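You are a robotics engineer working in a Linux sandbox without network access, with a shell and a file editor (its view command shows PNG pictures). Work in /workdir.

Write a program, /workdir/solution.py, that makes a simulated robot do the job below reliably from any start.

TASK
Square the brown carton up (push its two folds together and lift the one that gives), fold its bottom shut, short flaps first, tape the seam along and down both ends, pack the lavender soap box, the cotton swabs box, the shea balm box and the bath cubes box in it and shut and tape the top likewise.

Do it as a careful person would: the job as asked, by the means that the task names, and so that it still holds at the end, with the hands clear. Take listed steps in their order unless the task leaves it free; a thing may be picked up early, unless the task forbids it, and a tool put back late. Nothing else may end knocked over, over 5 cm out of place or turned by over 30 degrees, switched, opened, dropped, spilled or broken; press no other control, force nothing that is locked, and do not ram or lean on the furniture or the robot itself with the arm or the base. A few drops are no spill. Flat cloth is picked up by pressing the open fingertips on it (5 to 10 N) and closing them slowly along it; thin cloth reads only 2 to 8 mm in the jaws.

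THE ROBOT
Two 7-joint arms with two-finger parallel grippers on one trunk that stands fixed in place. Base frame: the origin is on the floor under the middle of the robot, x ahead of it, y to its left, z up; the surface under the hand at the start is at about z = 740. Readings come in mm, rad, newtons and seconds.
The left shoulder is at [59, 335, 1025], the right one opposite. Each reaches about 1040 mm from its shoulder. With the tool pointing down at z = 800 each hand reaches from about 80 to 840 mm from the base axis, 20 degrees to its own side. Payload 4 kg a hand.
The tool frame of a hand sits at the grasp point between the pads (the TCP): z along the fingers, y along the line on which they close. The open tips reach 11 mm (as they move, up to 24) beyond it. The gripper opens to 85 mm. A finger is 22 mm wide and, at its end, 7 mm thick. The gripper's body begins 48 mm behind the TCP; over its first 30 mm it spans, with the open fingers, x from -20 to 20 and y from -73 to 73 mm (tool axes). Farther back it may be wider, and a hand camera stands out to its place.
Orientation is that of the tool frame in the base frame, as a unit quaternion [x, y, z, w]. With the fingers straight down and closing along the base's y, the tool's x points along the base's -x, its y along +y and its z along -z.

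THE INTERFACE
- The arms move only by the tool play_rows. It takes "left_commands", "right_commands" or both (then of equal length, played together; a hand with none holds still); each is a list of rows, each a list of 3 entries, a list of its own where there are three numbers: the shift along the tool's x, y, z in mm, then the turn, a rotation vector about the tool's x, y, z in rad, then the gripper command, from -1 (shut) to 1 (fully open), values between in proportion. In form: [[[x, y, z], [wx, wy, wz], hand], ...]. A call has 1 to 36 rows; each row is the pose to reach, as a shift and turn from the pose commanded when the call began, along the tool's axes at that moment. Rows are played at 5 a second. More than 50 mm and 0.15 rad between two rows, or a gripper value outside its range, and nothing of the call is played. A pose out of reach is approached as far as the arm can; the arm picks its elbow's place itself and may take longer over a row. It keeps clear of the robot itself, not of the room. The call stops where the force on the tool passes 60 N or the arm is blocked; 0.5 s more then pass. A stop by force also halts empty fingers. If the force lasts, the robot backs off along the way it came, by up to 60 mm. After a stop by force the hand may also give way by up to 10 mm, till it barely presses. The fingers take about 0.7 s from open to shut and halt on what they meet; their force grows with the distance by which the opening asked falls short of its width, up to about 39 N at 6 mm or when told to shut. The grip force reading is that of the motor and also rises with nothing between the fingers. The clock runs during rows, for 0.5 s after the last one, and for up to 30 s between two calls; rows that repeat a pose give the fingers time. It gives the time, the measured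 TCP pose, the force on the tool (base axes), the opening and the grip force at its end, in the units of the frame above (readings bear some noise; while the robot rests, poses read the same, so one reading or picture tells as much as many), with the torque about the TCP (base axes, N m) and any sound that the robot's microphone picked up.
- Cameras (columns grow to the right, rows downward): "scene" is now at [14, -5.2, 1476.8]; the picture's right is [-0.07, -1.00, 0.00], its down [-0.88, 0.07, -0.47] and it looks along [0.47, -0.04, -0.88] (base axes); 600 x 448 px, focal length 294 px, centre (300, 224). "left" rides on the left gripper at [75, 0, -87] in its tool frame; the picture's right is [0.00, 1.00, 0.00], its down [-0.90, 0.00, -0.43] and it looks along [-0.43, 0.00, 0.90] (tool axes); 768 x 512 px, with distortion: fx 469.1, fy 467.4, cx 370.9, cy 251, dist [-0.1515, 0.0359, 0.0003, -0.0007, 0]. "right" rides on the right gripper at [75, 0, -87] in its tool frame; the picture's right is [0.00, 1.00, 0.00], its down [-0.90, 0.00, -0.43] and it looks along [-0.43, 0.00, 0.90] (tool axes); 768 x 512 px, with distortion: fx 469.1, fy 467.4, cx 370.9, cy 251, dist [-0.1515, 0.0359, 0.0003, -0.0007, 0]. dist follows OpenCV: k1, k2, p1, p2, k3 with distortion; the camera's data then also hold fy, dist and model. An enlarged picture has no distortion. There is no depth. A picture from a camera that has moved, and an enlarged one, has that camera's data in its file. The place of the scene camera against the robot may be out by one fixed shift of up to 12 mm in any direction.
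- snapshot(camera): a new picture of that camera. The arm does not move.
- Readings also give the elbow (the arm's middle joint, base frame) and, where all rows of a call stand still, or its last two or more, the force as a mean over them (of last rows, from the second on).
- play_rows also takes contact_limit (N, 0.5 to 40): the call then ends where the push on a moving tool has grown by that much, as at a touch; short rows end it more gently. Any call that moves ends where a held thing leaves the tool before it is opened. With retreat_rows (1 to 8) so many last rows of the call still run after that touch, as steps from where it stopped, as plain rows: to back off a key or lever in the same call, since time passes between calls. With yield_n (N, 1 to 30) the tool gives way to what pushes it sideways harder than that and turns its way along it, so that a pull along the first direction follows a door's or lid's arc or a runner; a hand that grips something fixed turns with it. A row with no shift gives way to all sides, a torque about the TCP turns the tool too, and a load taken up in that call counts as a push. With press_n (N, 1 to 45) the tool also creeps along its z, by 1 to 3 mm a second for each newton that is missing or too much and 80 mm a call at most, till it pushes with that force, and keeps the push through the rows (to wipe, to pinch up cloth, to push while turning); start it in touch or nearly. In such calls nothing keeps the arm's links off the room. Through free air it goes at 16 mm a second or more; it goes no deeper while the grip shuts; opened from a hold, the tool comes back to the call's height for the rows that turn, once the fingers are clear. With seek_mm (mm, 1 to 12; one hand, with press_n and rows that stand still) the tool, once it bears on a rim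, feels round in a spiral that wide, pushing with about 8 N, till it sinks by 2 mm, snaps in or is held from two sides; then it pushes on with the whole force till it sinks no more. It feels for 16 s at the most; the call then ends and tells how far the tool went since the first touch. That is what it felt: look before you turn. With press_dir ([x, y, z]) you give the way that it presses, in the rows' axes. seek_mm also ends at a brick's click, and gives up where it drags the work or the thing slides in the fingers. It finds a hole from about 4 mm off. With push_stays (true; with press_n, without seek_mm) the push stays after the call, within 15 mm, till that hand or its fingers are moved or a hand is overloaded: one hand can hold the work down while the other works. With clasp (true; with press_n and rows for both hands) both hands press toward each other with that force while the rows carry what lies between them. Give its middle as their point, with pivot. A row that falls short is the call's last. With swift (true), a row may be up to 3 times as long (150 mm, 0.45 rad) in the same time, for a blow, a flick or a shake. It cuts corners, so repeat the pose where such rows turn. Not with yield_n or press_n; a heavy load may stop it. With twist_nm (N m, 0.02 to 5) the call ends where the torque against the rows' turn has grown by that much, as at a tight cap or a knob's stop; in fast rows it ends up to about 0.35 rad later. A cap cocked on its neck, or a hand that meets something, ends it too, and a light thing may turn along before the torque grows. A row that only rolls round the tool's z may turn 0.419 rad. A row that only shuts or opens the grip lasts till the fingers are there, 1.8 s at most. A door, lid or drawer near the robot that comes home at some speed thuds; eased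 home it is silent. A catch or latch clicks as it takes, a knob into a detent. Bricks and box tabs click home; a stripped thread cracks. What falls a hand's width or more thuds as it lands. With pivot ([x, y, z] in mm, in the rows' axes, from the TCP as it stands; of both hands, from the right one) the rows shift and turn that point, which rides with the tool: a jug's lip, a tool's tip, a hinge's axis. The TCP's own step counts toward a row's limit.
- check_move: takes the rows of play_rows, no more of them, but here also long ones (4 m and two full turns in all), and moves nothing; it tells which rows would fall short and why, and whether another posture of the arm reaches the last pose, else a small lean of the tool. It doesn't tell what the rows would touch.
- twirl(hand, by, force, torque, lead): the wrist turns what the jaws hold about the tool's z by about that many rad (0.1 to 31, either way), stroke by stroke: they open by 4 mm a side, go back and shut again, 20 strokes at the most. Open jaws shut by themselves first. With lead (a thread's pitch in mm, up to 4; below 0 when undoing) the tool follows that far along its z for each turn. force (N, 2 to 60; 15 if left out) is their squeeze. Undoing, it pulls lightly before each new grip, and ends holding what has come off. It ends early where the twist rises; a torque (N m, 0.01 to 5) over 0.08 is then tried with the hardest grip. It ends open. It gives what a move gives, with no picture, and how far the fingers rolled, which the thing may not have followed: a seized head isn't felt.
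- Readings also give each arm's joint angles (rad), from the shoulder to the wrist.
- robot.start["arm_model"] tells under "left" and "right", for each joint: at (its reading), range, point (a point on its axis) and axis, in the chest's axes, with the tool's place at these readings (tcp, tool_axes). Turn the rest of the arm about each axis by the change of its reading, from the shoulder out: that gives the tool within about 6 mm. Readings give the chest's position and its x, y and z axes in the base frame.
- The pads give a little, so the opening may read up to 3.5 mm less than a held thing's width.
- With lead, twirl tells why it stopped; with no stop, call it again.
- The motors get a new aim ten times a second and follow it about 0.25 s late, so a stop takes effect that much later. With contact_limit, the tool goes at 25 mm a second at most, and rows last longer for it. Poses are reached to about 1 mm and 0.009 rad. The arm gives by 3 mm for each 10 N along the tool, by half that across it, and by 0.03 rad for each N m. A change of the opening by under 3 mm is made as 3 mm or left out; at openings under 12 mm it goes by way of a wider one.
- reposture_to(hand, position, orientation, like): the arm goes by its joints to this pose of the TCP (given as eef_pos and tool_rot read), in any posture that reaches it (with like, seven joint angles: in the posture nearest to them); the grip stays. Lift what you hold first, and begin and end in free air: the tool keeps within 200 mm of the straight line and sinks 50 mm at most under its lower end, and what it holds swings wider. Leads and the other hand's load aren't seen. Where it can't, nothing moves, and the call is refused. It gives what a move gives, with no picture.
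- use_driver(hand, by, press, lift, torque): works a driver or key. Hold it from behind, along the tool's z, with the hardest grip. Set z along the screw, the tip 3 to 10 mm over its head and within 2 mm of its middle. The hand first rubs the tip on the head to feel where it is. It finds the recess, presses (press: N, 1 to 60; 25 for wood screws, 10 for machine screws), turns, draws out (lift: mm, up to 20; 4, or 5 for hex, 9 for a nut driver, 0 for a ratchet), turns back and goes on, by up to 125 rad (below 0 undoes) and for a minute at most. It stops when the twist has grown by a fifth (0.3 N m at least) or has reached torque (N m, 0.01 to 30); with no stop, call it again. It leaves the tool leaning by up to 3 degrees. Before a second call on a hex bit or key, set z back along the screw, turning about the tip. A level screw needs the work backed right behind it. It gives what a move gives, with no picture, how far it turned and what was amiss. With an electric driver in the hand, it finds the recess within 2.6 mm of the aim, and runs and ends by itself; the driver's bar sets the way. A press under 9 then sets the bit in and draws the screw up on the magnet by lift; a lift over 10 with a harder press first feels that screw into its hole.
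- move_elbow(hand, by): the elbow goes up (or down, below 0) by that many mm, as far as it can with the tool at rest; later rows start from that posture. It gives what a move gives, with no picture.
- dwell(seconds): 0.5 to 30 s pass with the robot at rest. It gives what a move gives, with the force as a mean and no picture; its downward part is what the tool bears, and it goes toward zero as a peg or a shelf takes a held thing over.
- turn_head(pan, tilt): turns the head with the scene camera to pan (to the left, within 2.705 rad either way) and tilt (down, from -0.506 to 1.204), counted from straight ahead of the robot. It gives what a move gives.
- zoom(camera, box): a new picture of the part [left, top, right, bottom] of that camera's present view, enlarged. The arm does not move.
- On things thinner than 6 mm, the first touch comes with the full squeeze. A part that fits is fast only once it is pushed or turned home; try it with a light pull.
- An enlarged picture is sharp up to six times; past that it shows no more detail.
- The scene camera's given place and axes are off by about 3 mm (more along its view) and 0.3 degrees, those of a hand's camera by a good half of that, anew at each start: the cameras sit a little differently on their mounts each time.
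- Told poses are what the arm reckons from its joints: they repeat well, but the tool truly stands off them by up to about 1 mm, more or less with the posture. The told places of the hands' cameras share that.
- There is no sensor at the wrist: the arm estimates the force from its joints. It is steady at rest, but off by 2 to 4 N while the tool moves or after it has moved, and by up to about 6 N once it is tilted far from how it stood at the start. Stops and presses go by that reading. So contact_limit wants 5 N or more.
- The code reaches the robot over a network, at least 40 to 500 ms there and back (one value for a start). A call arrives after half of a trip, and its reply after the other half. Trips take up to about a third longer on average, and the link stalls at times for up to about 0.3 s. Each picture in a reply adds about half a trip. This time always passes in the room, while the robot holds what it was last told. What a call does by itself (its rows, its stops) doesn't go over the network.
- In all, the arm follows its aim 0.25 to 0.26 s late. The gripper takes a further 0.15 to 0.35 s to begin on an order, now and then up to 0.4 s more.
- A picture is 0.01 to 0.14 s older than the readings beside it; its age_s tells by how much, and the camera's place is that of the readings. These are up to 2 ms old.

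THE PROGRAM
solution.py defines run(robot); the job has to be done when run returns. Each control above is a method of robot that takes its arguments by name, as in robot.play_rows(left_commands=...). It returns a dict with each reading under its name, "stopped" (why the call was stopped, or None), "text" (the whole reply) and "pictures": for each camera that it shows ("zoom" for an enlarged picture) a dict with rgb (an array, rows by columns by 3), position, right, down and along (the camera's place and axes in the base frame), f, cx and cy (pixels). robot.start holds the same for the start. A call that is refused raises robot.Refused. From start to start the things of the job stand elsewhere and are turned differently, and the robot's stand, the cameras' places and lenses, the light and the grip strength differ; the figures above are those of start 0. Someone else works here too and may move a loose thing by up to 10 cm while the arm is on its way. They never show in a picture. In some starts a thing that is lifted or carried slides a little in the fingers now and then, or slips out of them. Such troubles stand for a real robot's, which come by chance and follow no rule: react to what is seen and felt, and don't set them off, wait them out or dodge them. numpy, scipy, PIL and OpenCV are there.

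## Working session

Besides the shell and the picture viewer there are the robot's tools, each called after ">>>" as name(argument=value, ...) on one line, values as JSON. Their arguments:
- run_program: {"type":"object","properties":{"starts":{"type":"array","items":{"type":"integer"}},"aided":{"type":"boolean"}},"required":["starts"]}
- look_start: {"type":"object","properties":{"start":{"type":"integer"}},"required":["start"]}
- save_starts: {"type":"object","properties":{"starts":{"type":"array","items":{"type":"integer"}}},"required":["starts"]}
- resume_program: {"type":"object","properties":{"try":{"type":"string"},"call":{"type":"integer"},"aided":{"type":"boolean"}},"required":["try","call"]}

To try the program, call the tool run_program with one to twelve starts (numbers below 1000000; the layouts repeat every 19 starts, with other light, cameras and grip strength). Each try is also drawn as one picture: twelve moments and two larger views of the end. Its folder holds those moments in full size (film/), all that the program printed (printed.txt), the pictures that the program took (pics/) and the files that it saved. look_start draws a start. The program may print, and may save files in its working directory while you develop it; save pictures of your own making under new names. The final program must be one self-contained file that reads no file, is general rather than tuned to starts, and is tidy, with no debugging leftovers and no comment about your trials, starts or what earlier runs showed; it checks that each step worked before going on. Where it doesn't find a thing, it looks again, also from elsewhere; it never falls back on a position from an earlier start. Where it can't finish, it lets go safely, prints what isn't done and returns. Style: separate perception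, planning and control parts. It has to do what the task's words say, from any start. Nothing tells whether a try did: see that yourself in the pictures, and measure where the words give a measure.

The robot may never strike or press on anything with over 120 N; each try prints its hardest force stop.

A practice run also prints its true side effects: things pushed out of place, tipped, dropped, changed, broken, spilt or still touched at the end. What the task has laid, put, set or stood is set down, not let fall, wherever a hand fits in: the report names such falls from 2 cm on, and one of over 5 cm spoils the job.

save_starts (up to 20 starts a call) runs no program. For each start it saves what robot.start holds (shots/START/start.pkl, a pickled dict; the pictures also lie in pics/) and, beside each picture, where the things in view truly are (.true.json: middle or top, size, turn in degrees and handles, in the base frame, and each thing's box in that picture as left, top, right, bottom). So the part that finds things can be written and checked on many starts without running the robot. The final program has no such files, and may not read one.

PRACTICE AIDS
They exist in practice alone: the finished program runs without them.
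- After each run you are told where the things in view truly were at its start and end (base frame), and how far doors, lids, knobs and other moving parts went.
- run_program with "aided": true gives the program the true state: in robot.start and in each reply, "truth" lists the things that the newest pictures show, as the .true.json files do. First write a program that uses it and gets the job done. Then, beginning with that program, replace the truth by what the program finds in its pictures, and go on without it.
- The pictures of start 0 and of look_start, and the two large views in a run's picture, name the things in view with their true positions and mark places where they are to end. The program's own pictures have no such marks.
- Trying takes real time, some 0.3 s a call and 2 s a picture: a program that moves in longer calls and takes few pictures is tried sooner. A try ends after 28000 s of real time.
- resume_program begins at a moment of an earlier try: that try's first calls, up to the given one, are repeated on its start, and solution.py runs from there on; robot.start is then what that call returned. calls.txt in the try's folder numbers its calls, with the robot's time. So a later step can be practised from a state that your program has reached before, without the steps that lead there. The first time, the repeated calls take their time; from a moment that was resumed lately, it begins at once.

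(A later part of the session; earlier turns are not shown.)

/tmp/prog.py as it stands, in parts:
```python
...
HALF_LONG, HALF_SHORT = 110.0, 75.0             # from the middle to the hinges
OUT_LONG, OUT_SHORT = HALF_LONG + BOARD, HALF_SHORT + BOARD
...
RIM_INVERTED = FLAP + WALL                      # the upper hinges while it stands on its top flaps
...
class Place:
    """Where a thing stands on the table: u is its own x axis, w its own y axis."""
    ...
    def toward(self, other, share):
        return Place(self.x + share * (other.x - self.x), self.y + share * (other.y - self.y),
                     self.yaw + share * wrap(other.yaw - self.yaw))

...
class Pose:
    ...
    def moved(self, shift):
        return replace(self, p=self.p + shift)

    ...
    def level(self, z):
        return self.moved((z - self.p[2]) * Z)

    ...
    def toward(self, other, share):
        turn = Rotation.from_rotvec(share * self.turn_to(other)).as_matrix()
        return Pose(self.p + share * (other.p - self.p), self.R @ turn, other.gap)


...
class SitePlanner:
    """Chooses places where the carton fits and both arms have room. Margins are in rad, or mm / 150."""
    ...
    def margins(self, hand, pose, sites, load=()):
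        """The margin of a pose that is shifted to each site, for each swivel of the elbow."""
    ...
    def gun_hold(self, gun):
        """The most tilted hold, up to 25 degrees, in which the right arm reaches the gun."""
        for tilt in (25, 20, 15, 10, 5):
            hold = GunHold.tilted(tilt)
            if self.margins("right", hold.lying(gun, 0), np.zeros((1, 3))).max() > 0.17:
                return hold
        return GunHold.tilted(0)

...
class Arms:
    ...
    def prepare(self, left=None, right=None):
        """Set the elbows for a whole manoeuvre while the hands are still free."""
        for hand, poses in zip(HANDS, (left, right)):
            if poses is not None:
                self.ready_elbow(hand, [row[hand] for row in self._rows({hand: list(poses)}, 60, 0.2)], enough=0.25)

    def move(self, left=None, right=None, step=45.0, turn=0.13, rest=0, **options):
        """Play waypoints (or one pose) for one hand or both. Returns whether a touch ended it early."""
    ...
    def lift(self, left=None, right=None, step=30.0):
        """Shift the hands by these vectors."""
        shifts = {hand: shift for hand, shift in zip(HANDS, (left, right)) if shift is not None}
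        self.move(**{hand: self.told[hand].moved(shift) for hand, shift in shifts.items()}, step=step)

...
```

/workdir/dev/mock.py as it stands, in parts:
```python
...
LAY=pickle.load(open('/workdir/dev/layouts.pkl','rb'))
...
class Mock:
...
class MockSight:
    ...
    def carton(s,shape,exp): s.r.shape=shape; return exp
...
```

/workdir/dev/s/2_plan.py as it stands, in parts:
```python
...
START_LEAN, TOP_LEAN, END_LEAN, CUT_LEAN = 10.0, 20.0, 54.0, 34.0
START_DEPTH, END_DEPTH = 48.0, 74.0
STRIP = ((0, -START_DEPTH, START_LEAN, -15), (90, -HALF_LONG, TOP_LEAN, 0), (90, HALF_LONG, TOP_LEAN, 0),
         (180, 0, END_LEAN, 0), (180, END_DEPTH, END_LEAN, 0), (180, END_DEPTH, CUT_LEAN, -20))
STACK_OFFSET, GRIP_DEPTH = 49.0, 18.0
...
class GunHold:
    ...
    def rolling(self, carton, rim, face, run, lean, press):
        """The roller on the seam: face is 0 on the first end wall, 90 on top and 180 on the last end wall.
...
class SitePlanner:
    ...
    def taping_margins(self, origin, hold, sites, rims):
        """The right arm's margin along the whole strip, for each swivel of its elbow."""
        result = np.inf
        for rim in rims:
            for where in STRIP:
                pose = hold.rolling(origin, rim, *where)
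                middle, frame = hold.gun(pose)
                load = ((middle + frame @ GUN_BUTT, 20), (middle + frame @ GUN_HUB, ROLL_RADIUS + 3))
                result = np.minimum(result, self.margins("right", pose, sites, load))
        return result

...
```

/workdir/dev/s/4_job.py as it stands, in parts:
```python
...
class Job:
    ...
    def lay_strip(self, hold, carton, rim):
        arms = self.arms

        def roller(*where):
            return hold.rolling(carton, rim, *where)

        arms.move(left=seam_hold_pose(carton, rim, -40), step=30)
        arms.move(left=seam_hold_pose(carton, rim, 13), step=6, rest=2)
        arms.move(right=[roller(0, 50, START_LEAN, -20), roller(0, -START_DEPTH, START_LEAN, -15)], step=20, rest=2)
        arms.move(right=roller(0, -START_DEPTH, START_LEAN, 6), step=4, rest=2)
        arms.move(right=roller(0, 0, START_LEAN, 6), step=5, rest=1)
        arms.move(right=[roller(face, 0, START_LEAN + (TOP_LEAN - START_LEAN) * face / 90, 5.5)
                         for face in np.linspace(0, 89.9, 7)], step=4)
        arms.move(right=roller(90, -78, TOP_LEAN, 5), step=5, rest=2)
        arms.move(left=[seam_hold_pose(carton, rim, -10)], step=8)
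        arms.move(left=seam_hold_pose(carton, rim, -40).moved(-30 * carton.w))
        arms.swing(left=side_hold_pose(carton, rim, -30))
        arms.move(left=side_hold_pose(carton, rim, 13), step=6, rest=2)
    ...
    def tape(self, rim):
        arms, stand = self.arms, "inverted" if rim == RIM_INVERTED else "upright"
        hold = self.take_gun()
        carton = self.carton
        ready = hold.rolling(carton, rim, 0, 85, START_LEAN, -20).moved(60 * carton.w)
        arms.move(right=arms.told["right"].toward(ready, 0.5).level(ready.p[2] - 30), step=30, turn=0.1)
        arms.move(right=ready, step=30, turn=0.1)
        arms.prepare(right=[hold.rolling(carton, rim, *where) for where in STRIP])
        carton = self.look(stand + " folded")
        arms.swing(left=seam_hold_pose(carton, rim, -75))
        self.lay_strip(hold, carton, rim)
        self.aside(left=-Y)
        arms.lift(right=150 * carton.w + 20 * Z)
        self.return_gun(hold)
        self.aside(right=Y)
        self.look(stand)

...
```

```bash
cd /workdir; cat dev/mock.py; cat dev/table_truth.py; cat dev/lays.py; cat dev/lib.py; cat dev/util.py; cat mk.sh last.sh mont.py
```

```text
"""offline: kinematic mock of the robot; usage mock.py [layouts] [-v]"""
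import pickle,sys,os
src=''.join(open(f'/workdir/dev/s/{f}').read() for f in sorted(os.listdir('/workdir/dev/s')) if f.endswith('.py'))
exec(compile(src,'prog','exec')); exec(open('/workdir/dev/table_truth.py').read())
np.set_printoptions(precision=2,suppress=True,linewidth=200)
LAY=pickle.load(open('/workdir/dev/layouts.pkl','rb'))
def hand_balls(gap):
    t=tip_length(gap); h=gap/2+3; k=63+10*gap/85
    B=[((0,s*h,z),8) for s in (-1,1) for z in (t-8,t-22)]+[((0,s*(k-16),z),16) for s in (-1,1) for z in (-50,-75)]+[((0,s*(h+k-14)/2,-22),13) for s in (-1,1)]
    B+=[((0,0,-65),20),((0,0,-132),38),((0,0,-180),42),((0,0,-240),42),((80,0,-97),20),((-40,0,-100),17),((55,30,-148),22),((55,-30,-148),22)]
    return np.array([b[0] for b in B],float),np.array([b[1] for b in B],float)
GB=np.array([(38+28*np.cos(a),10.5+28*np.sin(a),0,27) for a in np.arange(8)*np.pi/4]+[(x,-16.5,0,16) for x in (-135,-105,-75,-45)]+[(142.5,-48.5,z,12) for z in (-15,0,15)]+[(110,-30,z,12) for z in (-15,15)])
def boxd(P,pl,hu,hw,h0,h1):
    d=(P-pl.at(0,0,(h0+h1)/2))@pl.frame; q=np.abs(d)-[hu,hw,(h1-h0)/2]
class Mock:
    class Refused(Exception): pass
    def __init__(s,n):
        s.start=pickle.load(open(f'/workdir/shots/{n}/start.pkl','rb')); s.L=LAY[n]; s.table=truth_table(s.L)
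        s.M={h:ArmModel(s.start,h) for h in HANDS}; s.q={h:np.array(s.start[h+'_joint angles']) for h in HANDS}
        s.c={h:Pose(np.array(s.start[h+'_eef_pos']),Rotation.from_quat(s.start[h+'_tool_rot']).as_matrix(),85.) for h in HANDS}
        s.worst={}; s.calls=0; s.elb=0; s.rows=0; s.hold=None; s.shape='flat'; s.job=None; s.log=[]
    def where(s):
        f=sys._getframe(); o=[]
        while f:
            if f.f_code.co_filename=='prog' and isinstance(f.f_locals.get('self'),Job) and f.f_code.co_name not in('<lambda>',): o.append(f'{f.f_code.co_name}:{f.f_lineno}')
            f=f.f_back
        return '<'.join(o[:2])
    def flag(s,k,v,lim,w):
        if v<lim: s.worst[(k,w)]=min(s.worst.get((k,w),1e9),v)
    def check(s,w,free):
        B={}
        for h in HANDS:
            p,R,P,_=s.M[h].forward(s.q[h]); b,r=hand_balls(s.c[h].gap); b=p+b@R.T
            arm=np.array([P[1]+(P[3]-P[1])*f for f in np.linspace(0,1,9)]+[P[3]+(P[5]-P[3])*f for f in np.linspace(0,1,7)[1:]])
            nb=len(b)
            if h=='right' and s.hold:
                o,G=s.hold.gun(Pose(p,R,0)); b=np.vstack([b,o+GB[:,:3]@G.T]); r=np.r_[r,GB[:,3]]
            B[h]=(np.vstack([b,arm]),np.r_[r,[47]*len(arm)]); Q,rr=B[h]; t=h[0]
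            m=np.minimum(s.q[h]-s.M[h].low,s.M[h].high-s.q[h]); s.flag(f'{t} j{m.argmin()+1}',m.min(),0.08,w)
            s.flag(t+' leaflet',(s.table.leaflet_distance(Q)-rr).min(),18,w)
            s.flag(t+' table',(Q[4:nb,2]-r[4:nb]-TABLE).min(),5,w)
            s.flag(t+' chest',(np.hypot(np.maximum(0,Q[:,0]-170),np.maximum(0,Q[:,2]-897))-rr).min(),15,w)
            s.flag(t+' column',(np.hypot(Q[:,0]+10,Q[:,1])-40-rr).min(),15,w)
            own=np.vstack([arm[:9],P[1]-65*Z]); s.flag(t+' own',(np.linalg.norm(b[:,None]-own[None],axis=2)-r[:,None]-47).min(),15,w)
            tr=Place(*s.L['tray'][0][:2],s.L['tray'][1])
            if 'pack' not in w:
                s.flag(t+' tray',(boxd(b,tr,100,140,0,12)-r).min(),4,w); s.flag(t+' goods',(boxd(b,tr,80,120,0,44)-r).min(),8,w)
            if not s.hold and 'gun' not in w:
                g=Place(*s.L['gun']); G=g.at(0,0,29)+GB[:,:3]@g.frame.T
                s.flag(t+' gun',(np.linalg.norm(b[:,None]-G[None],axis=2)-r[:,None]-GB[:,3]).min(),6,w)
            if free and s.job.carton and free in (h,'both'):
                sh=s.shape; H={'flat':10,'open':157,'inverted open':253,'inverted folded':232,'inverted':181,'lying':157,'upright open':181,'upright folded':160,'upright':108}[sh]
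                s.flag(t+' carton '+sh,(boxd(b,s.job.carton,113.5,126 if sh in('open','lying','flat') else 78.5,0,H)-r).min(),8,w)
        (a,ra),(b,rb)=B['left'],B['right']
        s.flag('arms',(np.linalg.norm(a[:,None]-b[None],axis=2)-ra[:,None]-rb).min(),10,w)
    def reading(s,text=''):
        d=dict(stopped=None,text=text,time_s=0)
        for h in HANDS:
            c=s.c[h]; d.update({h+'_eef_pos':c.p,h+'_tool_rot':Rotation.from_matrix(c.R).as_quat(),h+'_opening':22. if (h=='right' and s.hold) else c.gap,h+'_joint angles':s.q[h],h+'_ft_force':np.zeros(3),h+'_gripper_force':25.,h+'_elbow':s.M[h].forward(s.q[h])[2][3]})
        return d
    def play_rows(s,left_commands=None,right_commands=None,**kw):
        C={h:c for h,c in zip(HANDS,(left_commands,right_commands)) if c}; w=s.where(); s.calls+=1
        base=dict(s.c); n=len(next(iter(C.values()))); s.rows+=n; assert n<=36
        f=sys._getframe(); names=[]
        while f: names.append(f.f_code.co_name); f=f.f_back
        free=('both' if len(C)==2 else next(iter(C))) if ('swing' in names or w.split(':')[0] in('tape','return_gun')) else None
        for i in range(n):
            for h,c in C.items():
                d,rv,g=c[i]; new=Pose(base[h].p+base[h].R@np.array(d),base[h].R@Rotation.from_rotvec(rv).as_matrix(),(g+1)*42.5)
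                assert np.linalg.norm(new.p-s.c[h].p)<=50 and np.linalg.norm(s.c[h].turn_to(new))<=0.15,w
                s.c[h]=new; s.q[h],ok=s.M[h].follow(s.q[h],new)
                if not ok:
                    for _ in range(4): s.q[h],ok=s.M[h].follow(s.q[h],new)
                    if not ok: s.flag(h[0]+' REACH',-np.linalg.norm(s.M[h].forward(s.q[h])[0]-new.p),0,w)
            if 'right' in C and 'gun' in w:
                if s.c['right'].gap<5 and not s.hold: s.hold=s.job.planner.gun_hold(Place(*s.L['gun']))
                elif s.c['right'].gap>30: s.hold=None
            if i%2==0 or i==n-1: s.check(w,free)
        s.log.append((w,{h:s.q[h].copy() for h in C}))
        return s.reading()
    def move_elbow(s,hand,by):
        k=s.M[hand]; q=s.q[hand]; z0=k.forward(q)[2][3][2]; w=s.where()
        for i in range(300):
            p,R,P,Ax=k.forward(q)
            if (P[3][2]-z0)*np.sign(by)>=abs(by): break
            n=np.linalg.svd(np.vstack([np.cross(Ax,p-P).T/300,Ax.T]))[2][-1]; d=k.forward(q+0.01*n)[2][3][2]-P[3][2]
            q2,ok=k.follow(q+0.02*n*np.sign(d*by),s.c[hand])
            if not ok: break
            q=q2
        s.q[hand]=q; s.elb+=1; s.check(w,None); s.flag(hand[0]+' elbow in contact',-1,0,w) if (w.split(':')[0] in ('clasp','open_tube','lay_strip','fold_long_flap','fold_short_flaps','drag_open','slide_flat') and 'ready_elbow'==sys._getframe(2).f_code.co_name and sys._getframe(3).f_code.co_name!='prepare' and sys._getframe(5).f_code.co_name!='swing') else 0; s.log.append((w+' elbow %d'%by,{hand:q.copy()})); return s.reading()
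    def reposture_to(s,hand,position,orientation,like):
        s.flag(hand[0]+' REPOSTURE',-1,0,s.where()); s.q[hand]=np.array(like); return s.reading()
class MockSight:
    def __init__(s,robot): s.r=robot
    def survey(s): L=s.r.L; return s.r.table,Place(*L['carton'][0][:2],L['carton'][1]),Place(*L['gun'])
    def carton(s,shape,exp): s.r.shape=shape; return exp
    def gun(s,exp): return exp
    def box(s,name,*a):
        t=s.r.L['T'][name]; return Place(*t['centre'][:2],t['yaw']),4.
Sight=MockSight
NEXT={'square_up':'open'}
def one(n):
    r=Mock(n); job=Job(r); r.job=job; sites=[]
    oq=job.quarter_turn
    def qt(shape,**k):
        oq(shape,**k); r.shape={'open':'inverted open','inverted':'lying','lying':'upright open'}[shape]
    job.quarter_turn=qt; oo=job.open_tube
    def ot(*a): oo(*a); r.shape='open'
    job.open_tube=ot; ol=job.fold_long_flap
    def fl(*a,**k): r.shape=r.shape.split()[0]; ol(*a,**k); r.shape+=' folded'
    job.fold_long_flap=fl; os_=job.lay_strip
    def ls(*a,**k): r.shape=r.shape.split()[0]; return os_(*a,**k)
    job.lay_strip=ls
    err=''
    try:
        for name,step in job.steps():
            step()
            if name.split()[0] in('square','stand','turn'): sites.append('(%d %d %d p%s)'%(job.carton.x,job.carton.y,job.carton.yaw,job.pitch))
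    except Trouble as e: err=str(e)
    return n,r.worst,' '.join(sites)+f' calls {r.calls} rows {r.rows} elb {r.elb} {err}',r.log
if __name__=='__main__':
    from multiprocessing import Pool
    ns=[int(a) for a in sys.argv[1:] if a[0]!='-'] or range(19); agg={}
    with Pool(2) as P:
        for n,worst,txt,log in P.imap(one,ns):
            print(n,txt,flush=True)
            for k,v in worst.items(): agg.setdefault(k,[]).append((v,n))
            if '-v' in sys.argv:
                for w,q in log: print(w,*[f'{h[0]} {v}' for h,v in q.items()])
    G={}
    for k,v in agg.items(): G.setdefault((k[1].split(':')[0]+'<'+k[1].split('<')[-1].split(':')[0],k[0]),[]).extend((a,n,k[1].split('<')[0].split(':')[1]) for a,n in v)
    for k,v in sorted(G.items()): print(*k,'n=%d'%len({x[1] for x in v}),'%.3g@%d L%s'%min(v),'lines',*sorted({x[2] for x in v})[:6])
    open('/tmp/prog.py','w').write(src)


class TruthTable:
    def __init__(s,edge,leaf,polys):
        s.edge=edge; s.leaf=leaf
        m=np.ones((400,700),np.uint8)
        for P in polys: cv2.fillPoly(m,[np.int32(np.round(np.c_[(P[:,1]+900)/2,(P[:,0]-100)/2]))],0)
        s.d=ndimage.distance_transform_edt(m)*2-ndimage.distance_transform_edt(1-m)*2
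    def clearance(s,P): return ndimage.map_coordinates(s.d,[(P[...,0]-100)/2,(P[...,1]+900)/2],order=1,mode='nearest')
    def inside(s,P): return P[...,0]-s.edge
    def leaflet_distance(s,P):
        c,u=s.leaf; w=np.cross(Z,u); e=unit(0.5*w+Z); n=np.cross(u,e); d=P-c
        return np.sqrt(np.maximum(0,np.abs(d@u)-210)**2+np.maximum(0,d@e-297)**2+(d@n)**2)
def _rect(p,u0,u1,w0,w1): return np.array([p.at(a,b)[:2] for a,b in ((u0,w0),(u1,w0),(u1,w1),(u0,w1))])
def truth_table(L):
    c,u=L['leaf']; lp=Place(c[0],c[1],np.degrees(np.arctan2(u[1],u[0]))); g=Place(*L['gun']); t=Place(*L['tray'][0][:2],L['tray'][1])
    circ=np.array([g.at(38+54*np.cos(a),10.5+54*np.sin(a))[:2] for a in np.linspace(0,6.28,20)])
    return TruthTable(L['edge'],L['leaf'],[_rect(lp,-210,210,0,190),_rect(t,-100,100,-140,140),circ,_rect(g,-152,-15,-28,-5),_rect(g,60,155,-62,0),_rect(g,-45,-15,-5,25)])
exec(open('/workdir/dev/util.py').read())
EDGE=[343,250,196,247,229,340,244,193,199,238,202,250,193,253,295,292,250,337,271]
GUN=[(545,-559,-2),(455,-505,-15),(405,-575,-10),(465,-525,-3),(394,-576,7),(551,-559,10),(455,-610,-3),(390,-495,-8),(380,-680,0),(450,-555,-8),(390,-520,0),(420,-705,0),(381,-550,-3),(473,-555,-1),(510,-485,12),(490,-545,-15),(440,-450,15),(485,-652,-15),(450,-450,-5)]
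LB={5:((730,-121),(835,-520)),13:((724,-10),(805,-415)),14:((775,80),(706,-334)),17:((730,-25),(694,-445))}
def layout(s):
    T=truth0(s)
    if 'carton leaflet' in T:
        l=T['carton leaflet']; a=np.radians(l['yaw']); u=A([np.cos(a),np.sin(a),0]); c=A(l['centre'])*[1,1,0]+740*Z-96*np.cross(Z,u)
    else:
        p,q=[A([*v,740.]) for v in LB[s]]; u=unit(q-p); c=(p+q)/2
    t=T['grey goods tray']
    return dict(edge=EDGE[s],gun=GUN[s],leaf=(c,u),tray=(A(t['centre']),t['yaw']),carton=(A(T['brown carton']['centre']),T['brown carton']['yaw']),T=T)
import numpy as np, json
from scipy.spatial.transform import Rotation as Rot, Slerp
np.set_printoptions(precision=1, suppress=True, linewidth=200)
A=np.array
def unit(v):
    v=A(v,float); return v/np.linalg.norm(v)
def frame(z,y=None,x=None):
    z=unit(z)
    if y is not None:
        y=A(y,float); y=unit(y-z*(y@z)); x=np.cross(y,z)
    else:
        x=A(x,float); x=unit(x-z*(x@z)); y=np.cross(z,x)
    return np.column_stack([x,y,z])
def rot(axis,deg): return Rot.from_rotvec(unit(axis)*np.radians(deg)).as_matrix()
Z=A([0,0,1.]); X=A([1.,0,0]); Y=A([0,1.,0])
DOWN=frame(-Z,y=Y)
class Bot:
    def __init__(s,robot):
        s.r=robot; s.last=robot.start; s.p={}; s.R={}; s.g={}
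        for h in ('left','right'):
            s.sync(h); s.g[h]=s.last[h+'_opening']/42.5-1
        s.n=0; s.mem={}
        import pickle,os
        if s.last['time_s']>0:
            import glob
            me=A([float(v) for v in s.key()[19:-4].split('_')])
            fs=[f for f in glob.glob('/workdir/dev/state/*.pkl') if np.all(np.abs(A([float(v) for v in f[19:-4].split('_')])-me)<[3,1.5,1.5])]
            f=min(fs,key=lambda f:(round(abs(float(f[19:].split('_')[0])-me[0]),1),-os.path.getmtime(f)))
            s.p,s.R,s.g,s.mem=pickle.load(open(f,'rb')); print('state restored',f[19:],me)
    def key(s): return '/workdir/dev/state/%s_%s_%s.pkl'%(s.last['time_s'],s.last['left_eef_pos'][0],s.last['right_eef_pos'][1])
    def keep(s):
        import pickle
        pickle.dump((s.p,s.R,s.g,s.mem),open(s.key(),'wb'))
    def meas(s,h): return A(s.last[h+'_eef_pos'],float),Rot.from_quat(s.last[h+'_tool_rot']).as_matrix()
    def sync(s,h): s.p[h],s.R[h]=s.meas(h)
    def F(s,h): return A(s.last[h+'_ft_force'])
    def rows(s,h,poses):
        p0,R0=s.p[h],s.R[h]
        return [[(R0.T@(p-p0)).tolist(),Rot.from_matrix(R0.T@R).as_rotvec().tolist(),float(np.clip(g,-1,1))] for p,R,g in poses]
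    def play(s,paths,**kw):
        n=max(len(v) for v in paths.values())
        for i in range(0,n,36):
            a={h+'_commands':s.rows(h,v[i:i+36]) for h,v in paths.items()}
            s.last=s.r.play_rows(**a,**kw); s.n+=1
            for h,v in paths.items(): s.p[h],s.R[h],s.g[h]=v[i:i+36][-1]
            short=[l for l in s.last['text'].split('\n') if 'out of reach' in l]
            if short:
                print('SHORT',short)
                for h in paths:
                    if any(l.startswith(h) for l in short): s.sync(h)
            if s.last['stopped'] or kw.get('press_n') or kw.get('yield_n'):
                for h in ('left','right'): s.sync(h)
            if s.last['stopped']:
                print('STOP',s.last['stopped'][:300]); break
            if short: break
        s.keep()
        return s.last
    def go(s,left=None,right=None,step=45,ang=0.13,hold=0,**kw):
        """left/right: list of waypoints (p,R,g), None = keep"""
        W={h:(w if isinstance(w,list) else [w]) for h,w in (('left',left),('right',right)) if w is not None}
        m=max(len(w) for w in W.values())
        cur={h:(s.p[h],s.R[h],s.g[h]) for h in W}; paths={h:[] for h in W}
        for k in range(m):
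            tg={}; n=1
            for h in W:
                w=W[h][min(k,len(W[h])-1)]; w=tuple(w)+(None,)*(3-len(w))
                t=tuple(c if v is None else v for c,v in zip(cur[h],w)); t=(A(t[0],float),t[1],t[2]); tg[h]=t
                n=max(n,int(np.ceil(np.linalg.norm(t[0]-cur[h][0])/step-1e-6)),int(np.ceil(Rot.from_matrix(cur[h][1].T@t[1]).magnitude()/ang-1e-6)))
            for h in W:
                rv=Rot.from_matrix(cur[h][1].T@tg[h][1]).as_rotvec()
                for i in range(1,n+1):
                    f=i/n
                    paths[h].append((cur[h][0]+f*(tg[h][0]-cur[h][0]),cur[h][1]@Rot.from_rotvec(rv*f).as_matrix(),tg[h][2]))
                cur[h]=tg[h]
        for h in W: paths[h]+=[paths[h][-1]]*hold
        return s.play(paths,**kw)
    def st(s,tag='',hs='lr',q=False):
        L=s.last; o=f'[{tag}] {L["time_s"]}'
        for h in hs:
            h={'l':'left','r':'right'}[h]
            p,R=s.meas(h); re=np.degrees(Rot.from_matrix(s.R[h].T@R).magnitude())
            f=lambda v,d=1:','.join(f'{x:.{d}f}' for x in v)
            o+=f' |{h[0]} {f(p,0)} e {f(p-s.p[h])} F {f(s.F(h))}'+(f' re{re:.0f}' if re>1.5 else '')+(f' op {L[h+"_opening"]} {L[h+"_gripper_force"]}' if L[h+"_gripper_force"]>3 else '')+(f' q {f(L[h+"_joint angles"])}' if q else '')
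        print(o)
    def snap(s,cam):
        r=s.r.snapshot(camera=cam); s.note(r); return r['pictures'][cam]
    def zoom(s,cam,box):
        r=s.r.zoom(camera=cam,box=box); s.note(r); return r['pictures']['zoom']
    def note(s,r):
        s.T={t['name']:t for t in r.get('truth',[])}
def truth(r): return {t['name']:t for t in r.get('truth',[])}
def look_pose(target,dirn,dist,up):
    """tool pose so the hand camera looks along dirn at target; picture's up toward `up`"""
    Cl=np.column_stack([[0,1,0],[-0.9023,0,-0.4311],[-0.4311,0,0.9023]])
    al=unit(dirn); dn=-A(up,float); dn=unit(dn-al*(dn@al)); rt=np.cross(dn,al)
    R=np.column_stack([rt,dn,al])@Cl.T
    R=Rot.from_matrix(R).as_matrix()
    return A(target)-al*dist-R@A([75,0,-87.]),R
class Kin:
    def __init__(s,start,h):
        m=start['arm_model'][h]; s.c=A(start['chest position']); s.C=A(start['chest axes']).T
        s.at=A(m['at']); s.lo,s.hi=A(m['range']).T
        s.pt=A(m['point'])@s.C.T+s.c; s.ax=A([unit(a) for a in m['axis']])@s.C.T
        s.tcp=s.C@A(m['tcp'])+s.c; s.R0=Rot.from_matrix(s.C@A(m['tool_axes']).T).as_matrix()
    def fk(s,q,full=False):
        R=np.eye(3); t=np.zeros(3); P=[]; Ax=[]
        Rs=Rot.from_rotvec(s.ax*(A(q)-s.at)[:,None]).as_matrix()
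        for i in range(7):
            P.append(R@s.pt[i]+t); Ax.append(R@s.ax[i])
            t=t+R@(s.pt[i]-Rs[i]@s.pt[i]); R=R@Rs[i]
        p=R@s.tcp+t; Rt=R@s.R0
        if full: return p,Rt,A(P),A(Ax)
        return p,Rt
    def ik(s,p,R,q,it=40,lim=True,bias=None):
        q=A(q,float)
        for k in range(it):
            pc,Rc,P,Ax=s.fk(q,True)
            e=np.r_[(p-pc)/300,Rot.from_matrix(R@Rc.T).as_rotvec()]
            if np.linalg.norm(e)<1e-4 and (bias is None or k>it//2): break
            J=np.vstack([np.cross(Ax,pc-P).T/300,Ax.T])
            Ji=J.T@np.linalg.inv(J@J.T+1e-3*np.eye(6))
            dq=Ji@e
            if bias is not None and k<it//2: dq+=(np.eye(7)-Ji@J)@bias(q)
            dq*=min(1,0.4/max(1e-9,np.abs(dq).max()))
            q=q+dq
            if lim: q=np.clip(q,s.lo,s.hi)
        return q,np.linalg.norm(e[:3])*300,np.linalg.norm(e[3:])

def angles(b,cam='scene'):
    b.snap(cam)
    d={''.join(x[0] for x in n.split()[2:]).replace('ff','f').upper():int(t['now']) for n,t in b.T.items() if 'now' in t}
    print('    ',' '.join(f'{k}={v}' for k,v in sorted(d.items(),key=lambda kv:kv[0][1:]+kv[0])), [b.T['brown carton'][k] for k in ('centre','yaw','tilt')] if 'brown carton' in b.T else None)
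def tip(g): return 11+13.5*np.sqrt(max(0,1-((g+1)/2)**2))
def interp(p0,R0,ws,step=45,ang=0.13):
    out=[]
    for w in ws:
        p1,R1=A(w[0],float),(R0 if len(w)<2 or w[1] is None else w[1])
        rv=Rot.from_matrix(R0.T@R1).as_rotvec()
        n=max(1,int(np.ceil(np.linalg.norm(p1-p0)/step)),int(np.ceil(np.linalg.norm(rv)/ang)))
        out+=[(p0+(p1-p0)*i/n,R0@Rot.from_rotvec(rv*i/n).as_matrix()) for i in range(1,n+1)]
        p0,R0=p1,R1
    return out
def qcost(k,q,side):
    m=np.minimum(q-k.lo,k.hi-q)
    p,R,P,Ax=k.fk(q,True)
    sv=np.linalg.svd(np.vstack([np.cross(Ax,p-P).T/300,Ax.T]),compute_uv=False)[-1]
    c=np.sum(np.maximum(0,0.35-m)**2)*20+max(0,0.3-sv)**2*40
    c+=(max(0,1150-P[3][2])/200)**2+(max(0,150-side*P[3][1])/100)**2+(max(0,900-P[4][2])/60)**2
    c+=0.03*(q[2]+0.7)**2+0.01*q[4]**2+max(0,0.2-q[1])**2*8
    return c
def follow(k,q,path,side):
    worst=qcost(k,q,side)
    for p,R in path:
        q,e,er=k.ik(p,R,q,it=8)
        if e>1 or er>0.01: return None,1e3
        worst=max(worst,qcost(k,q,side))
    return q,worst
def postures(k,p,R,side):
    out=[]
    for q3 in (-1.6,-1.1,-0.6,-0.1,0.4):
        for q5,q6 in ((0.5,1.2),(-2.2,-1.2),(2.2,-1.2),(-1.,1.2),(1.8,1.2),(0,-1)):
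            for q7 in (-1.6,1.6):
                q,e,er=k.ik(p,R,[0,0.8,q3,1.5,q5,q6,q7],lim=False,it=30)
                q=(q+np.pi)%(2*np.pi)-np.pi
                if e<0.5 and er<0.005 and np.all(q>k.lo+0.03) and np.all(q<k.hi-0.03) and all(np.abs(q-o).max()>0.25 for o in out): out.append(q)
    return out
def best_posture(k,ws,side,qnow=None):
    p,R=A(ws[0][0],float),ws[0][1]; path=interp(p,R,ws[1:],step=60,ang=0.2)
    res=[]
    for q in sorted(postures(k,p,R,side),key=lambda q:qcost(k,q,side))[:14]:
        c=follow(k,q,path,side)[1]
        if qnow is not None: c+=0.005*np.sum((q-qnow)**2)
        res.append((c,q))
    return min(res,key=lambda t:t[0]) if res else (1e4,None)
SIDE={'left':1,'right':-1}
def kins(start=None):
    import pickle
    if start is None or 'arm_model' not in start: start=pickle.load(open('/workdir/shots/0/start.pkl','rb'))
    return {h:Kin(start,h) for h in SIDE}
def transit(b,h,ws,g=None):
    """go to ws[0] in a posture that suits the whole of ws"""
    if not hasattr(b,'K'): b.K=kins(b.r.start)
    k=b.K[h]; qn=A(b.last[h+'_joint angles'])
    c,q=best_posture(k,ws,SIDE[h],qn)
    c2=follow(k,qn,interp(b.p[h],b.R[h],ws),SIDE[h])[1]
    print('transit',h,round(c,2),round(c2,2),q)
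    if c>100: raise RuntimeError('no posture')
    if c2<c+0.5: return b.go(**{h:(ws[0][0],ws[0][1],g)})
    b.last=b.r.reposture_to(hand=h,position=A(ws[0][0],float).tolist(),orientation=Rot.from_matrix(ws[0][1]).as_quat().tolist(),like=q.tolist())
    if b.last['stopped']: print('STOP',b.last['stopped']); b.sync(h)
    else: b.p[h],b.R[h]=A(ws[0][0],float),ws[0][1]
    if g is not None: b.go(**{h:(b.p[h],None,g)})
def project(pic,P):
    d=A(P,float)-pic['position']; x=d@pic['right']/(d@pic['along']); y=d@pic['down']/(d@pic['along'])
    if pic.get('dist') is not None:
        k1,k2,p1,p2,k3=pic['dist']; r2=x*x+y*y; f=1+k1*r2+k2*r2*r2+k3*r2**3
        x,y=x*f+2*p1*x*y+p2*(r2+2*x*x),y*f+p1*(r2+2*y*y)+2*p2*x*y
    return np.stack([pic['cx']+pic['f']*x,pic['cy']+pic.get('fy',pic['f'])*y],-1)
def ortho(pic,o,ex,ey,xr,yr,res=1.0):
    import cv2
    xs=np.arange(xr[0],xr[1],res); ys=np.arange(yr[0],yr[1],res)
    P=A(o)+xs[None,:,None]*A(ex)+ys[:,None,None]*A(ey)
    uv=project(pic,P).astype(np.float32)
    return cv2.remap(pic['rgb'],uv[...,0]-0.5,uv[...,1]-0.5,cv2.INTER_LINEAR)
def grid(im,xr,yr,res,step=20):
    import cv2
    im=np.ascontiguousarray(im); g=im.copy()
    for x in range(int(np.ceil(xr[0]/step))*step,int(xr[1]),step):
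        c=int((x-xr[0])/res); cv2.line(g,(c,0),(c,im.shape[0]),(0,255,255),1)
    for y in range(int(np.ceil(yr[0]/step))*step,int(yr[1]),step):
        c=int((y-yr[0])/res); cv2.line(g,(0,c),(im.shape[1],c),(0,255,255),1)
    im=cv2.addWeighted(im,0.75,g,0.25,0)
    for x in range(int(np.ceil(xr[0]/step))*step,int(xr[1]),step): cv2.putText(im,str(x),(int((x-xr[0])/res)-8,10),0,0.33,(255,255,0))
    for y in range(int(np.ceil(yr[0]/step))*step,int(yr[1]),step): cv2.putText(im,str(y),(0,int((y-yr[0])/res)+3),0,0.33,(255,255,0))
    return im
def save(im,name):
    from PIL import Image
    Image.fromarray(im).save(name)
def zoom_at(b,P,half,cam='scene',pic=None):
    pic=pic or b.r.start['pictures'][cam]
    c=project(pic,P); r=half*pic['f']/((A(P)-pic['position'])@pic['along']); H,W=pic['rgb'].shape[:2]
    box=[int(max(0,c[0]-r*W/H)),int(max(0,c[1]-r)),int(min(W,c[0]+r*W/H)),int(min(H,c[1]+r))]
    return b.zoom(cam,box)

def gun_tool(roller,gx,gz,grip=(-45,-16.5,6),cam=1):
    """tool pose for roller centre, gun axes"""
    gy=np.cross(gz,gx); G=np.column_stack([gx,gy,gz])
    return A(roller)+G@(A(grip)-A([142.5,-48.5,0])),frame(-gz,x=cam*gx)
def gun_axes(s,psi):
    """s travel dir; handle leans psi deg from vertical toward s"""
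    t=np.radians(psi); gx=-(np.cos(t)*Z+np.sin(t)*s); gz=np.cross(Z,s)
    return gx,gz
def elbow_sim(k,q,dz):
    p,R=k.fk(q); z0=k.fk(q,True)[2][3][2]
    for i in range(300):
        pc,Rc,P,Ax=k.fk(q,True)
        if (P[3][2]-z0)*np.sign(dz)>=abs(dz): break
        n=np.linalg.svd(np.vstack([np.cross(Ax,pc-P).T/300,Ax.T]))[2][-1]
        d=(k.fk(q+0.01*n,True)[2][3][2]-P[3][2])
        q=k.ik(p,R,q+0.02*n*np.sign(d*dz))[0]
    return q
def heard(b): return [l for l in b.last['text'].split('\n') if l.startswith('heard')]
exec(open('/workdir/dev/lib.py').read())
from PIL import Image
import glob,pickle,cv2
def load(f):
    d=json.load(open(f.replace('.png','.json'))); d={k:(A(v) if isinstance(v,list) else v) for k,v in d.items()}
    d['rgb']=A(Image.open(f).convert('RGB')); return d
def ray(pic,uv):
    uv=A(uv,float).reshape(-1,1,2)
    K=A([[pic['f'],0,pic['cx']],[0,pic.get('fy',pic['f']),pic['cy']],[0,0,1]])
    n=cv2.undistortPointsIter(uv,K,A(pic.get('dist',[0]*5),float),None,None,(3,30,1e-9))[:,0]
    return n[:,:1]*pic['right']+n[:,1:]*pic['down']+pic['along']
def truth0(s):
    T={}
    for c in ('left','right','scene'):
        T.update({t['name']:t for t in json.load(open(f'/workdir/shots/{s}/pics/000_{c}.true.json'))['things']})
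    if 'brown carton' not in T:
        l=A(T['brown carton left wall']['centre']); k=A(T['brown carton back wall']['centre']); u=unit((k-l)*[1,1,0])
        T['brown carton']=dict(centre=(l+35*u).round().tolist(),yaw=round(np.degrees(np.arctan2(u[1],u[0]))))
    return T
#!/bin/bash
cd /workdir; cat dev/lib.py "$@" > solution.py
#!/bin/bash
# show printed output and montage of pictures of the last run: last.sh cols scale
cd /workdir; R=$(ls -d runs/* | sort | tail -1); echo $R
F=$(ls $R/pics/*.png | grep -v "/000_"); [ -n "$F" ] && python3 mont.py v/a.png ${1:-3} ${2:-0.8} $F
tail -1 $R/calls.txt
import sys
from PIL import Image, ImageDraw
import glob
out=sys.argv[1]; cols=int(sys.argv[2]); sc=float(sys.argv[3]); fs=sys.argv[4:]
ims=[Image.open(f).convert('RGB') for f in fs]
w=int(max(i.width for i in ims)*sc); h=int(max(i.height for i in ims)*sc)
W=Image.new('RGB',(w*cols,h*((len(ims)+cols-1)//cols)))
for i,(f,im) in enumerate(zip(fs,ims)):
    im=im.resize((int(im.width*sc),int(im.height*sc)),Image.LANCZOS); ImageDraw.Draw(im).text((3,3),f.split('/')[-1],fill=(255,255,0))
    W.paste(im,((i%cols)*w,(i//cols)*h))
W.save(out)
```

View /workdir/start0/pics/000_scene.png

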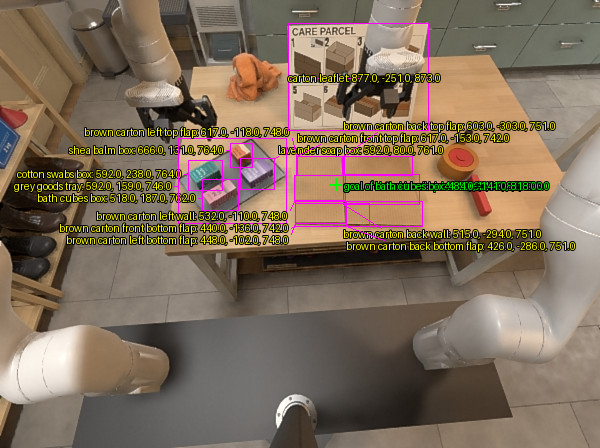

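```bash
cd /workdir; export OMP_NUM_THREADS=1 OPENBLAS_NUM_THREADS=1
python3 - <<'E'
import re
p='dev/s/4_job.py'; s=open(p).read()
s=s.replace('''        arms.move(right=[roller(0, 50, START_LEAN, -20), roller(0, -START_DEPTH, START_LEAN, -15)], step=20, rest=2)
''','''        arms.move(right=[roller(*where) for where in APPROACH], step=25, turn=0.1, rest=2)
''')
s=s.replace('''        carton = self.carton
        ready = hold.rolling(carton, rim, 0, 85, START_LEAN, -20).moved(60 * carton.w)
        arms.move(right=arms.told["right"].toward(ready, 0.5).level(ready.p[2] - 30), step=30, turn=0.1)
        arms.move(right=ready, step=30, turn=0.1)
        arms.prepare(right=[hold.rolling(carton, rim, *where) for where in STRIP])
''','''        carton = self.carton
        ready = hold.rolling(carton, rim, *APPROACH[0]).moved(-190 * Y)
        arms.move(right=ready, step=30, turn=0.1)
        arms.prepare(right=[hold.rolling(carton, rim, *where) for where in APPROACH + STRIP])
''')
s=s.replace('''        arms.lift(right=150 * carton.w + 20 * Z)
''','''        arms.lift(right=-150 * Y + 20 * Z)
''')
open(p,'w').write(s)
p='dev/s/2_plan.py'; s=open(p).read()
s=s.replace('''STRIP = ((0, -START_DEPTH, START_LEAN, -15), (90, -HALF_LONG, TOP_LEAN, 0), (90, HALF_LONG, TOP_LEAN, 0),
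''','''APPROACH = ((90, -70, START_LEAN, -35), (90, -OUT_LONG, START_LEAN, -20), (45, 0, START_LEAN, -18),
            (0, 0, START_LEAN, -15), (0, -START_DEPTH, START_LEAN, -15))
STRIP = ((0, -START_DEPTH, START_LEAN, 0), (90, -HALF_LONG, TOP_LEAN, 0), (90, HALF_LONG, TOP_LEAN, 0),
''')
s=s.replace("for where in STRIP:","for where in APPROACH[1:] + STRIP:")
open(p,'w').write(s)
E
time python3 dev/mock.py 0 12
```

```text
0 (500 -150 -90 p40) calls 29 rows 346 elb 4 there is no room on the table to tape the carton
12 (340 -200 -96 p20) (410 -170 -135 p20) (410 -190 -130 p40) calls 273 rows 2123 elb 17 
aside<bring_to_taping l j5 n=1 0@12 L793 lines 793
aside<fold_shut l column n=1 1.88@12 L793 lines 793
aside<fold_shut l j5 n=1 0.0337@12 L793 lines 793
aside<stand_inverted l REACH n=1 -0.519@12 L793 lines 793
aside<stand_inverted l j5 n=1 0@12 L793 lines 793
aside<tape l column n=1 -63.3@12 L793 lines 793
clasp<carry_shut l REPOSTURE n=1 -1@12 L853 lines 853
clasp<carry_shut l j5 n=1 0.0155@12 L853 lines 853 854 855 856
drag_open<bring_to_taping l j5 n=1 0@12 L895 lines 895 896 897 898 899 901
fold_long_flap<fold_shut l j5 n=1 0@12 L941 lines 941 942 943 946
fold_long_flap<fold_shut l j7 n=1 0@12 L942 lines 942 943 946
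fold_short_flaps<fold_shut arms n=1 6.79@12 L934 lines 934 936
fold_short_flaps<fold_shut l REPOSTURE n=1 -1@12 L930 lines 930
fold_short_flaps<fold_shut l j5 n=1 0@12 L930 lines 930
fold_shut<fold_shut l j5 n=1 0@12 L957 lines 953 955 957
fold_shut<fold_shut l j7 n=1 0.00993@12 L955 lines 955
lay_strip<tape l column n=1 -67.9@12 L1002 lines 1000 1001 1002 1003 1004 1005
lay_strip<tape l j6 n=1 0.043@12 L992 lines 992 993
lay_strip<tape r REACH n=1 -17.9@12 L994 lines 994
lay_strip<tape r elbow in contact n=1 -1@12 L1007 lines 1007
lay_strip<tape r j6 n=1 0@12 L992 lines 992 993 994
open_tube<square_up l goods n=1 3.55@12 L829 lines 829 831
open_tube<square_up r elbow in contact n=1 -1@12 L829 lines 829
return_gun<tape r REACH n=1 -64.9@12 L981 lines 981
return_gun<tape r j6 n=1 0@12 L981 lines 981
slide_flat<square_up r REPOSTURE n=1 -1@12 L811 lines 811
tape<tape l column n=1 1.52@12 L1026 lines 1026
tape<tape l j6 n=1 0.0142@12 L1026 lines 1026
tape<tape r REACH n=1 -83.4@12 L1029 lines 1023 1029
tape<tape r j6 n=1 0@12 L1023 lines 1023 1026 1029
real	0m15.549s
user	0m19.146s
sys	0m0.158s
```

```bash
cd /workdir; export OMP_NUM_THREADS=1 OPENBLAS_NUM_THREADS=1
cat > dev/k.py <<'E'
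import sys; sys.argv=['x']; exec(open('/workdir/dev/mock.py').read().split("if __name__")[0])
r=Mock(0); a=r.M['right']; print(a.upper,a.fore,a.hand,a.low,a.high,a.shoulder)
for n in range(19):
    L=LAY[n]; print(n,'edge',L['edge'],'leaf',L['leaf'][0][:2].round(),round(np.degrees(np.arctan2(*L['leaf'][1][1::-1]))),'tray',L['tray'][0][:2],L['tray'][1],'carton',L['carton'][0][:2],L['carton'][1],'gun',L['gun'])
r=Mock(0); P=SitePlanner(r.M,r.table); h=P.gun_hold(Place(*r.L['gun'])); print(h.R)
for site in (Place(470,-90,-135),Place(450,-130,-135),Place(450,-130,-150)):
  print(site)
  for wh in APPROACH+STRIP:
    pose=h.rolling(site,RIM_INVERTED,*wh); print(wh,pose.p.round(),P.margins('right',pose,np.zeros((1,3)))[0])
E
python3 dev/k.py
```

```text
420.7664078797165 314.4035305145284 309.50006462034867 [-3.05 -2.2  -3.05  0.03 -3.05 -2.04 -3.05] [3.05 2.2  3.05 2.53 3.05 2.04 3.05] [  58.7 -335.4 1025. ]
0 edge 343 leaf [ 781. -248.] -92 tray [592. 159.] 34.0 carton [ 529. -145.] -95.0 gun (545, -559, -2)
1 edge 250 leaf [ 717. -214.] -72 tray [444. 199.] -30.0 carton [ 463. -148.] -121.0 gun (455, -505, -15)
2 edge 196 leaf [ 643. -203.] -103 tray [465. 207.] 74.0 carton [ 411. -220.] -121.0 gun (405, -575, -10)
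3 edge 247 leaf [ 674. -180.] -90 tray [488. 260.] 29.0 carton [ 440. -125.] -90.0 gun (465, -525, -3)
4 edge 229 leaf [ 602. -271.] -74 tray [456. 147.] 175.0 carton [ 363. -181.] -61 gun (394, -576, 7)
5 edge 340 leaf [ 782. -320.] -75 tray [597. 185.] -17.0 carton [ 545. -192.] -56.0 gun (551, -559, 10)
6 edge 244 leaf [ 682. -227.] -101 tray [533. 200.] 85.0 carton [ 450. -159.] -106.0 gun (455, -610, -3)
7 edge 193 leaf [ 589. -162.] -84 tray [448. 246.] 64.0 carton [369. -83.] -67.0 gun (390, -495, -8)
8 edge 199 leaf [ 624. -330.] -90 tray [363. 102.] 4.0 carton [ 390. -275.] -90.0 gun (380, -680, 0)
9 edge 238 leaf [ 661. -246.] -95 tray [546. 129.] 104.0 carton [ 447. -163.] -75.0 gun (450, -555, -8)
10 edge 202 leaf [ 639. -117.] -94 tray [430. 253.] 139.0 carton [403. -77.] -98.0 gun (390, -520, 0)
11 edge 250 leaf [ 609. -321.] -91 tray [586.  93.] 96.0 carton [ 441. -196.] -82.0 gun (420, -705, 0)
12 edge 193 leaf [ 598. -310.] -81 tray [419. 122.] 134.0 carton [ 436. -191.] -91.0 gun (381, -550, -3)
13 edge 253 leaf [ 764. -212.] -79 tray [522. 114.] 68.0 carton [ 441. -168.] -72.0 gun (473, -555, -1)
14 edge 295 leaf [ 740. -127.] -99 tray [607. 238.] 82.0 carton [ 440. -129.] -61.0 gun (510, -485, 12)
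15 edge 292 leaf [ 722. -244.] -90 tray [607. 176.] -164.0 carton [ 479. -196.] -69.0 gun (490, -545, -15)
16 edge 250 leaf [ 697. -181.] -106 tray [431. 200.] -79.0 carton [404. -85.] -92.0 gun (440, -450, 15)
17 edge 337 leaf [ 712. -235.] -95 tray [486.  95.] 149.0 carton [ 482. -231.] -73.0 gun (485, -652, -15)
18 edge 271 leaf [ 673. -227.] -86 tray [555. 215.] 95.0 carton [ 476. -121.] -83.0 gun (450, -450, -5)
[[ 0.91  0.    0.42]
 [ 0.   -1.    0.  ]
 [ 0.42  0.   -0.91]]
Place(x=470, y=-90, yaw=-135)
(90, -70, 10.0, -35) [ 522.  -45. 1158.] [-0.07 -0.02  0.03  0.07  0.1   0.13  0.14  0.15  0.15  0.15]
(90, -113.5, 10.0, -20) [ 553.  -14. 1143.] [-0.1  -0.08 -0.05 -0.03 -0.02 -0.01  0.    0.01  0.   -0.  ]
(45, 0, 10.0, -18) [ 568.    1. 1132.] [-0.28 -0.28 -0.28 -0.28 -0.28 -0.28 -0.28 -0.28 -0.28 -0.28]
(0, 0, 10.0, -15) [ 572.    5. 1111.] [-0.27 -0.27 -0.27 -0.27 -0.27 -0.27 -0.27 -0.27 -0.27 -0.27]
(0, -48.0, 10.0, -15) [ 572.    5. 1063.] [-0.03  0.    0.02  0.04  0.06  0.06  0.06  0.06  0.06  0.06]
(0, -48.0, 10.0, 0) [ 562.   -6. 1063.] [0.01 0.05 0.08 0.11 0.13 0.15 0.16 0.17 0.16 0.15]
(90, -110.0, 20.0, 0) [ 527.  -40. 1120.] [0.06 0.13 0.19 0.24 0.28 0.32 0.34 0.35 0.35 0.33]
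(90, 110.0, 20.0, 0) [ 372. -195. 1120.] [0.06 0.15 0.23 0.31 0.37 0.42 0.46 0.49 0.5  0.49]
(180, 0, 54.0, 0) [ 291. -276. 1057.] [0.18 0.27 0.35 0.43 0.5  0.55 0.6  0.63 0.65 0.65]
(180, 74.0, 54.0, 0) [ 291. -276.  983.] [0.34 0.43 0.51 0.58 0.63 0.66 0.66 0.66 0.66 0.6 ]
(180, 74.0, 34.0, -20) [ 315. -252. 1020.] [0.27 0.36 0.44 0.51 0.56 0.61 0.64 0.65 0.65 0.63]
Place(x=450, y=-130, yaw=-135)
(90, -70, 10.0, -35) [ 502.  -85. 1158.] [-0.08 -0.01  0.04  0.09  0.13  0.16  0.19  0.2   0.2   0.19]
(90, -113.5, 10.0, -20) [ 533.  -54. 1143.] [-0.08 -0.03  0.01  0.05  0.08  0.1   0.12  0.13  0.13  0.12]
(45, 0, 10.0, -18) [ 548.  -39. 1132.] [-0.09 -0.05 -0.01  0.02  0.04  0.06  0.07  0.08  0.08  0.07]
(0, 0, 10.0, -15) [ 552.  -35. 1111.] [-0.06 -0.02  0.02  0.05  0.07  0.09  0.1   0.11  0.1   0.1 ]
(0, -48.0, 10.0, -15) [ 552.  -35. 1063.] [0.01 0.06 0.1  0.14 0.17 0.19 0.2  0.21 0.2  0.19]
(0, -48.0, 10.0, 0) [ 542.  -46. 1063.] [0.03 0.08 0.13 0.17 0.2  0.23 0.24 0.25 0.24 0.23]
(90, -110.0, 20.0, 0) [ 507.  -80. 1120.] [0.05 0.12 0.19 0.25 0.3  0.33 0.36 0.37 0.37 0.36]
(90, 110.0, 20.0, 0) [ 352. -235. 1120.] [0.02 0.1  0.18 0.25 0.31 0.36 0.4  0.43 0.44 0.44]
(180, 0, 54.0, 0) [ 271. -316. 1057.] [0.13 0.21 0.28 0.35 0.4  0.45 0.49 0.52 0.53 0.54]
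(180, 74.0, 54.0, 0) [ 271. -316.  983.] [0.31 0.38 0.45 0.5  0.55 0.58 0.6  0.6  0.59 0.57]
(180, 74.0, 34.0, -20) [ 295. -292. 1020.] [0.24 0.31 0.38 0.44 0.49 0.53 0.55 0.56 0.55 0.54]
Place(x=450, y=-130, yaw=-150)
(90, -70, 10.0, -35) [ 512. -100. 1158.] [0.14 0.23 0.3  0.37 0.43 0.47 0.5  0.52 0.52 0.5 ]
(90, -113.5, 10.0, -20) [ 550.  -78. 1143.] [0.15 0.22 0.29 0.35 0.39 0.43 0.45 0.47 0.46 0.45]
(45, 0, 10.0, -18) [ 568.  -67. 1132.] [0.15 0.22 0.28 0.33 0.37 0.41 0.43 0.44 0.43 0.42]
(0, 0, 10.0, -15) [ 573.  -65. 1111.] [0.17 0.24 0.3  0.36 0.4  0.43 0.45 0.46 0.46 0.44]
(0, -48.0, 10.0, -15) [ 573.  -65. 1063.] [0.23 0.31 0.37 0.43 0.48 0.51 0.53 0.54 0.53 0.51]
(0, -48.0, 10.0, 0) [ 560.  -72. 1063.] [0.25 0.32 0.39 0.45 0.5  0.54 0.56 0.57 0.56 0.54]
(90, -110.0, 20.0, 0) [ 518.  -96. 1120.] [0.26 0.36 0.44 0.52 0.58 0.63 0.67 0.68 0.68 0.66]
(90, 110.0, 20.0, 0) [ 328. -206. 1120.] [0.2  0.31 0.41 0.51 0.59 0.66 0.72 0.76 0.78 0.78]
(180, 0, 54.0, 0) [ 229. -264. 1057.] [0.32 0.38 0.38 0.38 0.38 0.38 0.38 0.38 0.38 0.38]
(180, 74.0, 54.0, 0) [ 229. -264.  983.] [0.33 0.33 0.33 0.33 0.33 0.33 0.33 0.33 0.33 0.33]
(180, 74.0, 34.0, -20) [ 259. -246. 1020.] [0.43 0.45 0.45 0.45 0.45 0.45 0.45 0.45 0.45 0.45]
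```

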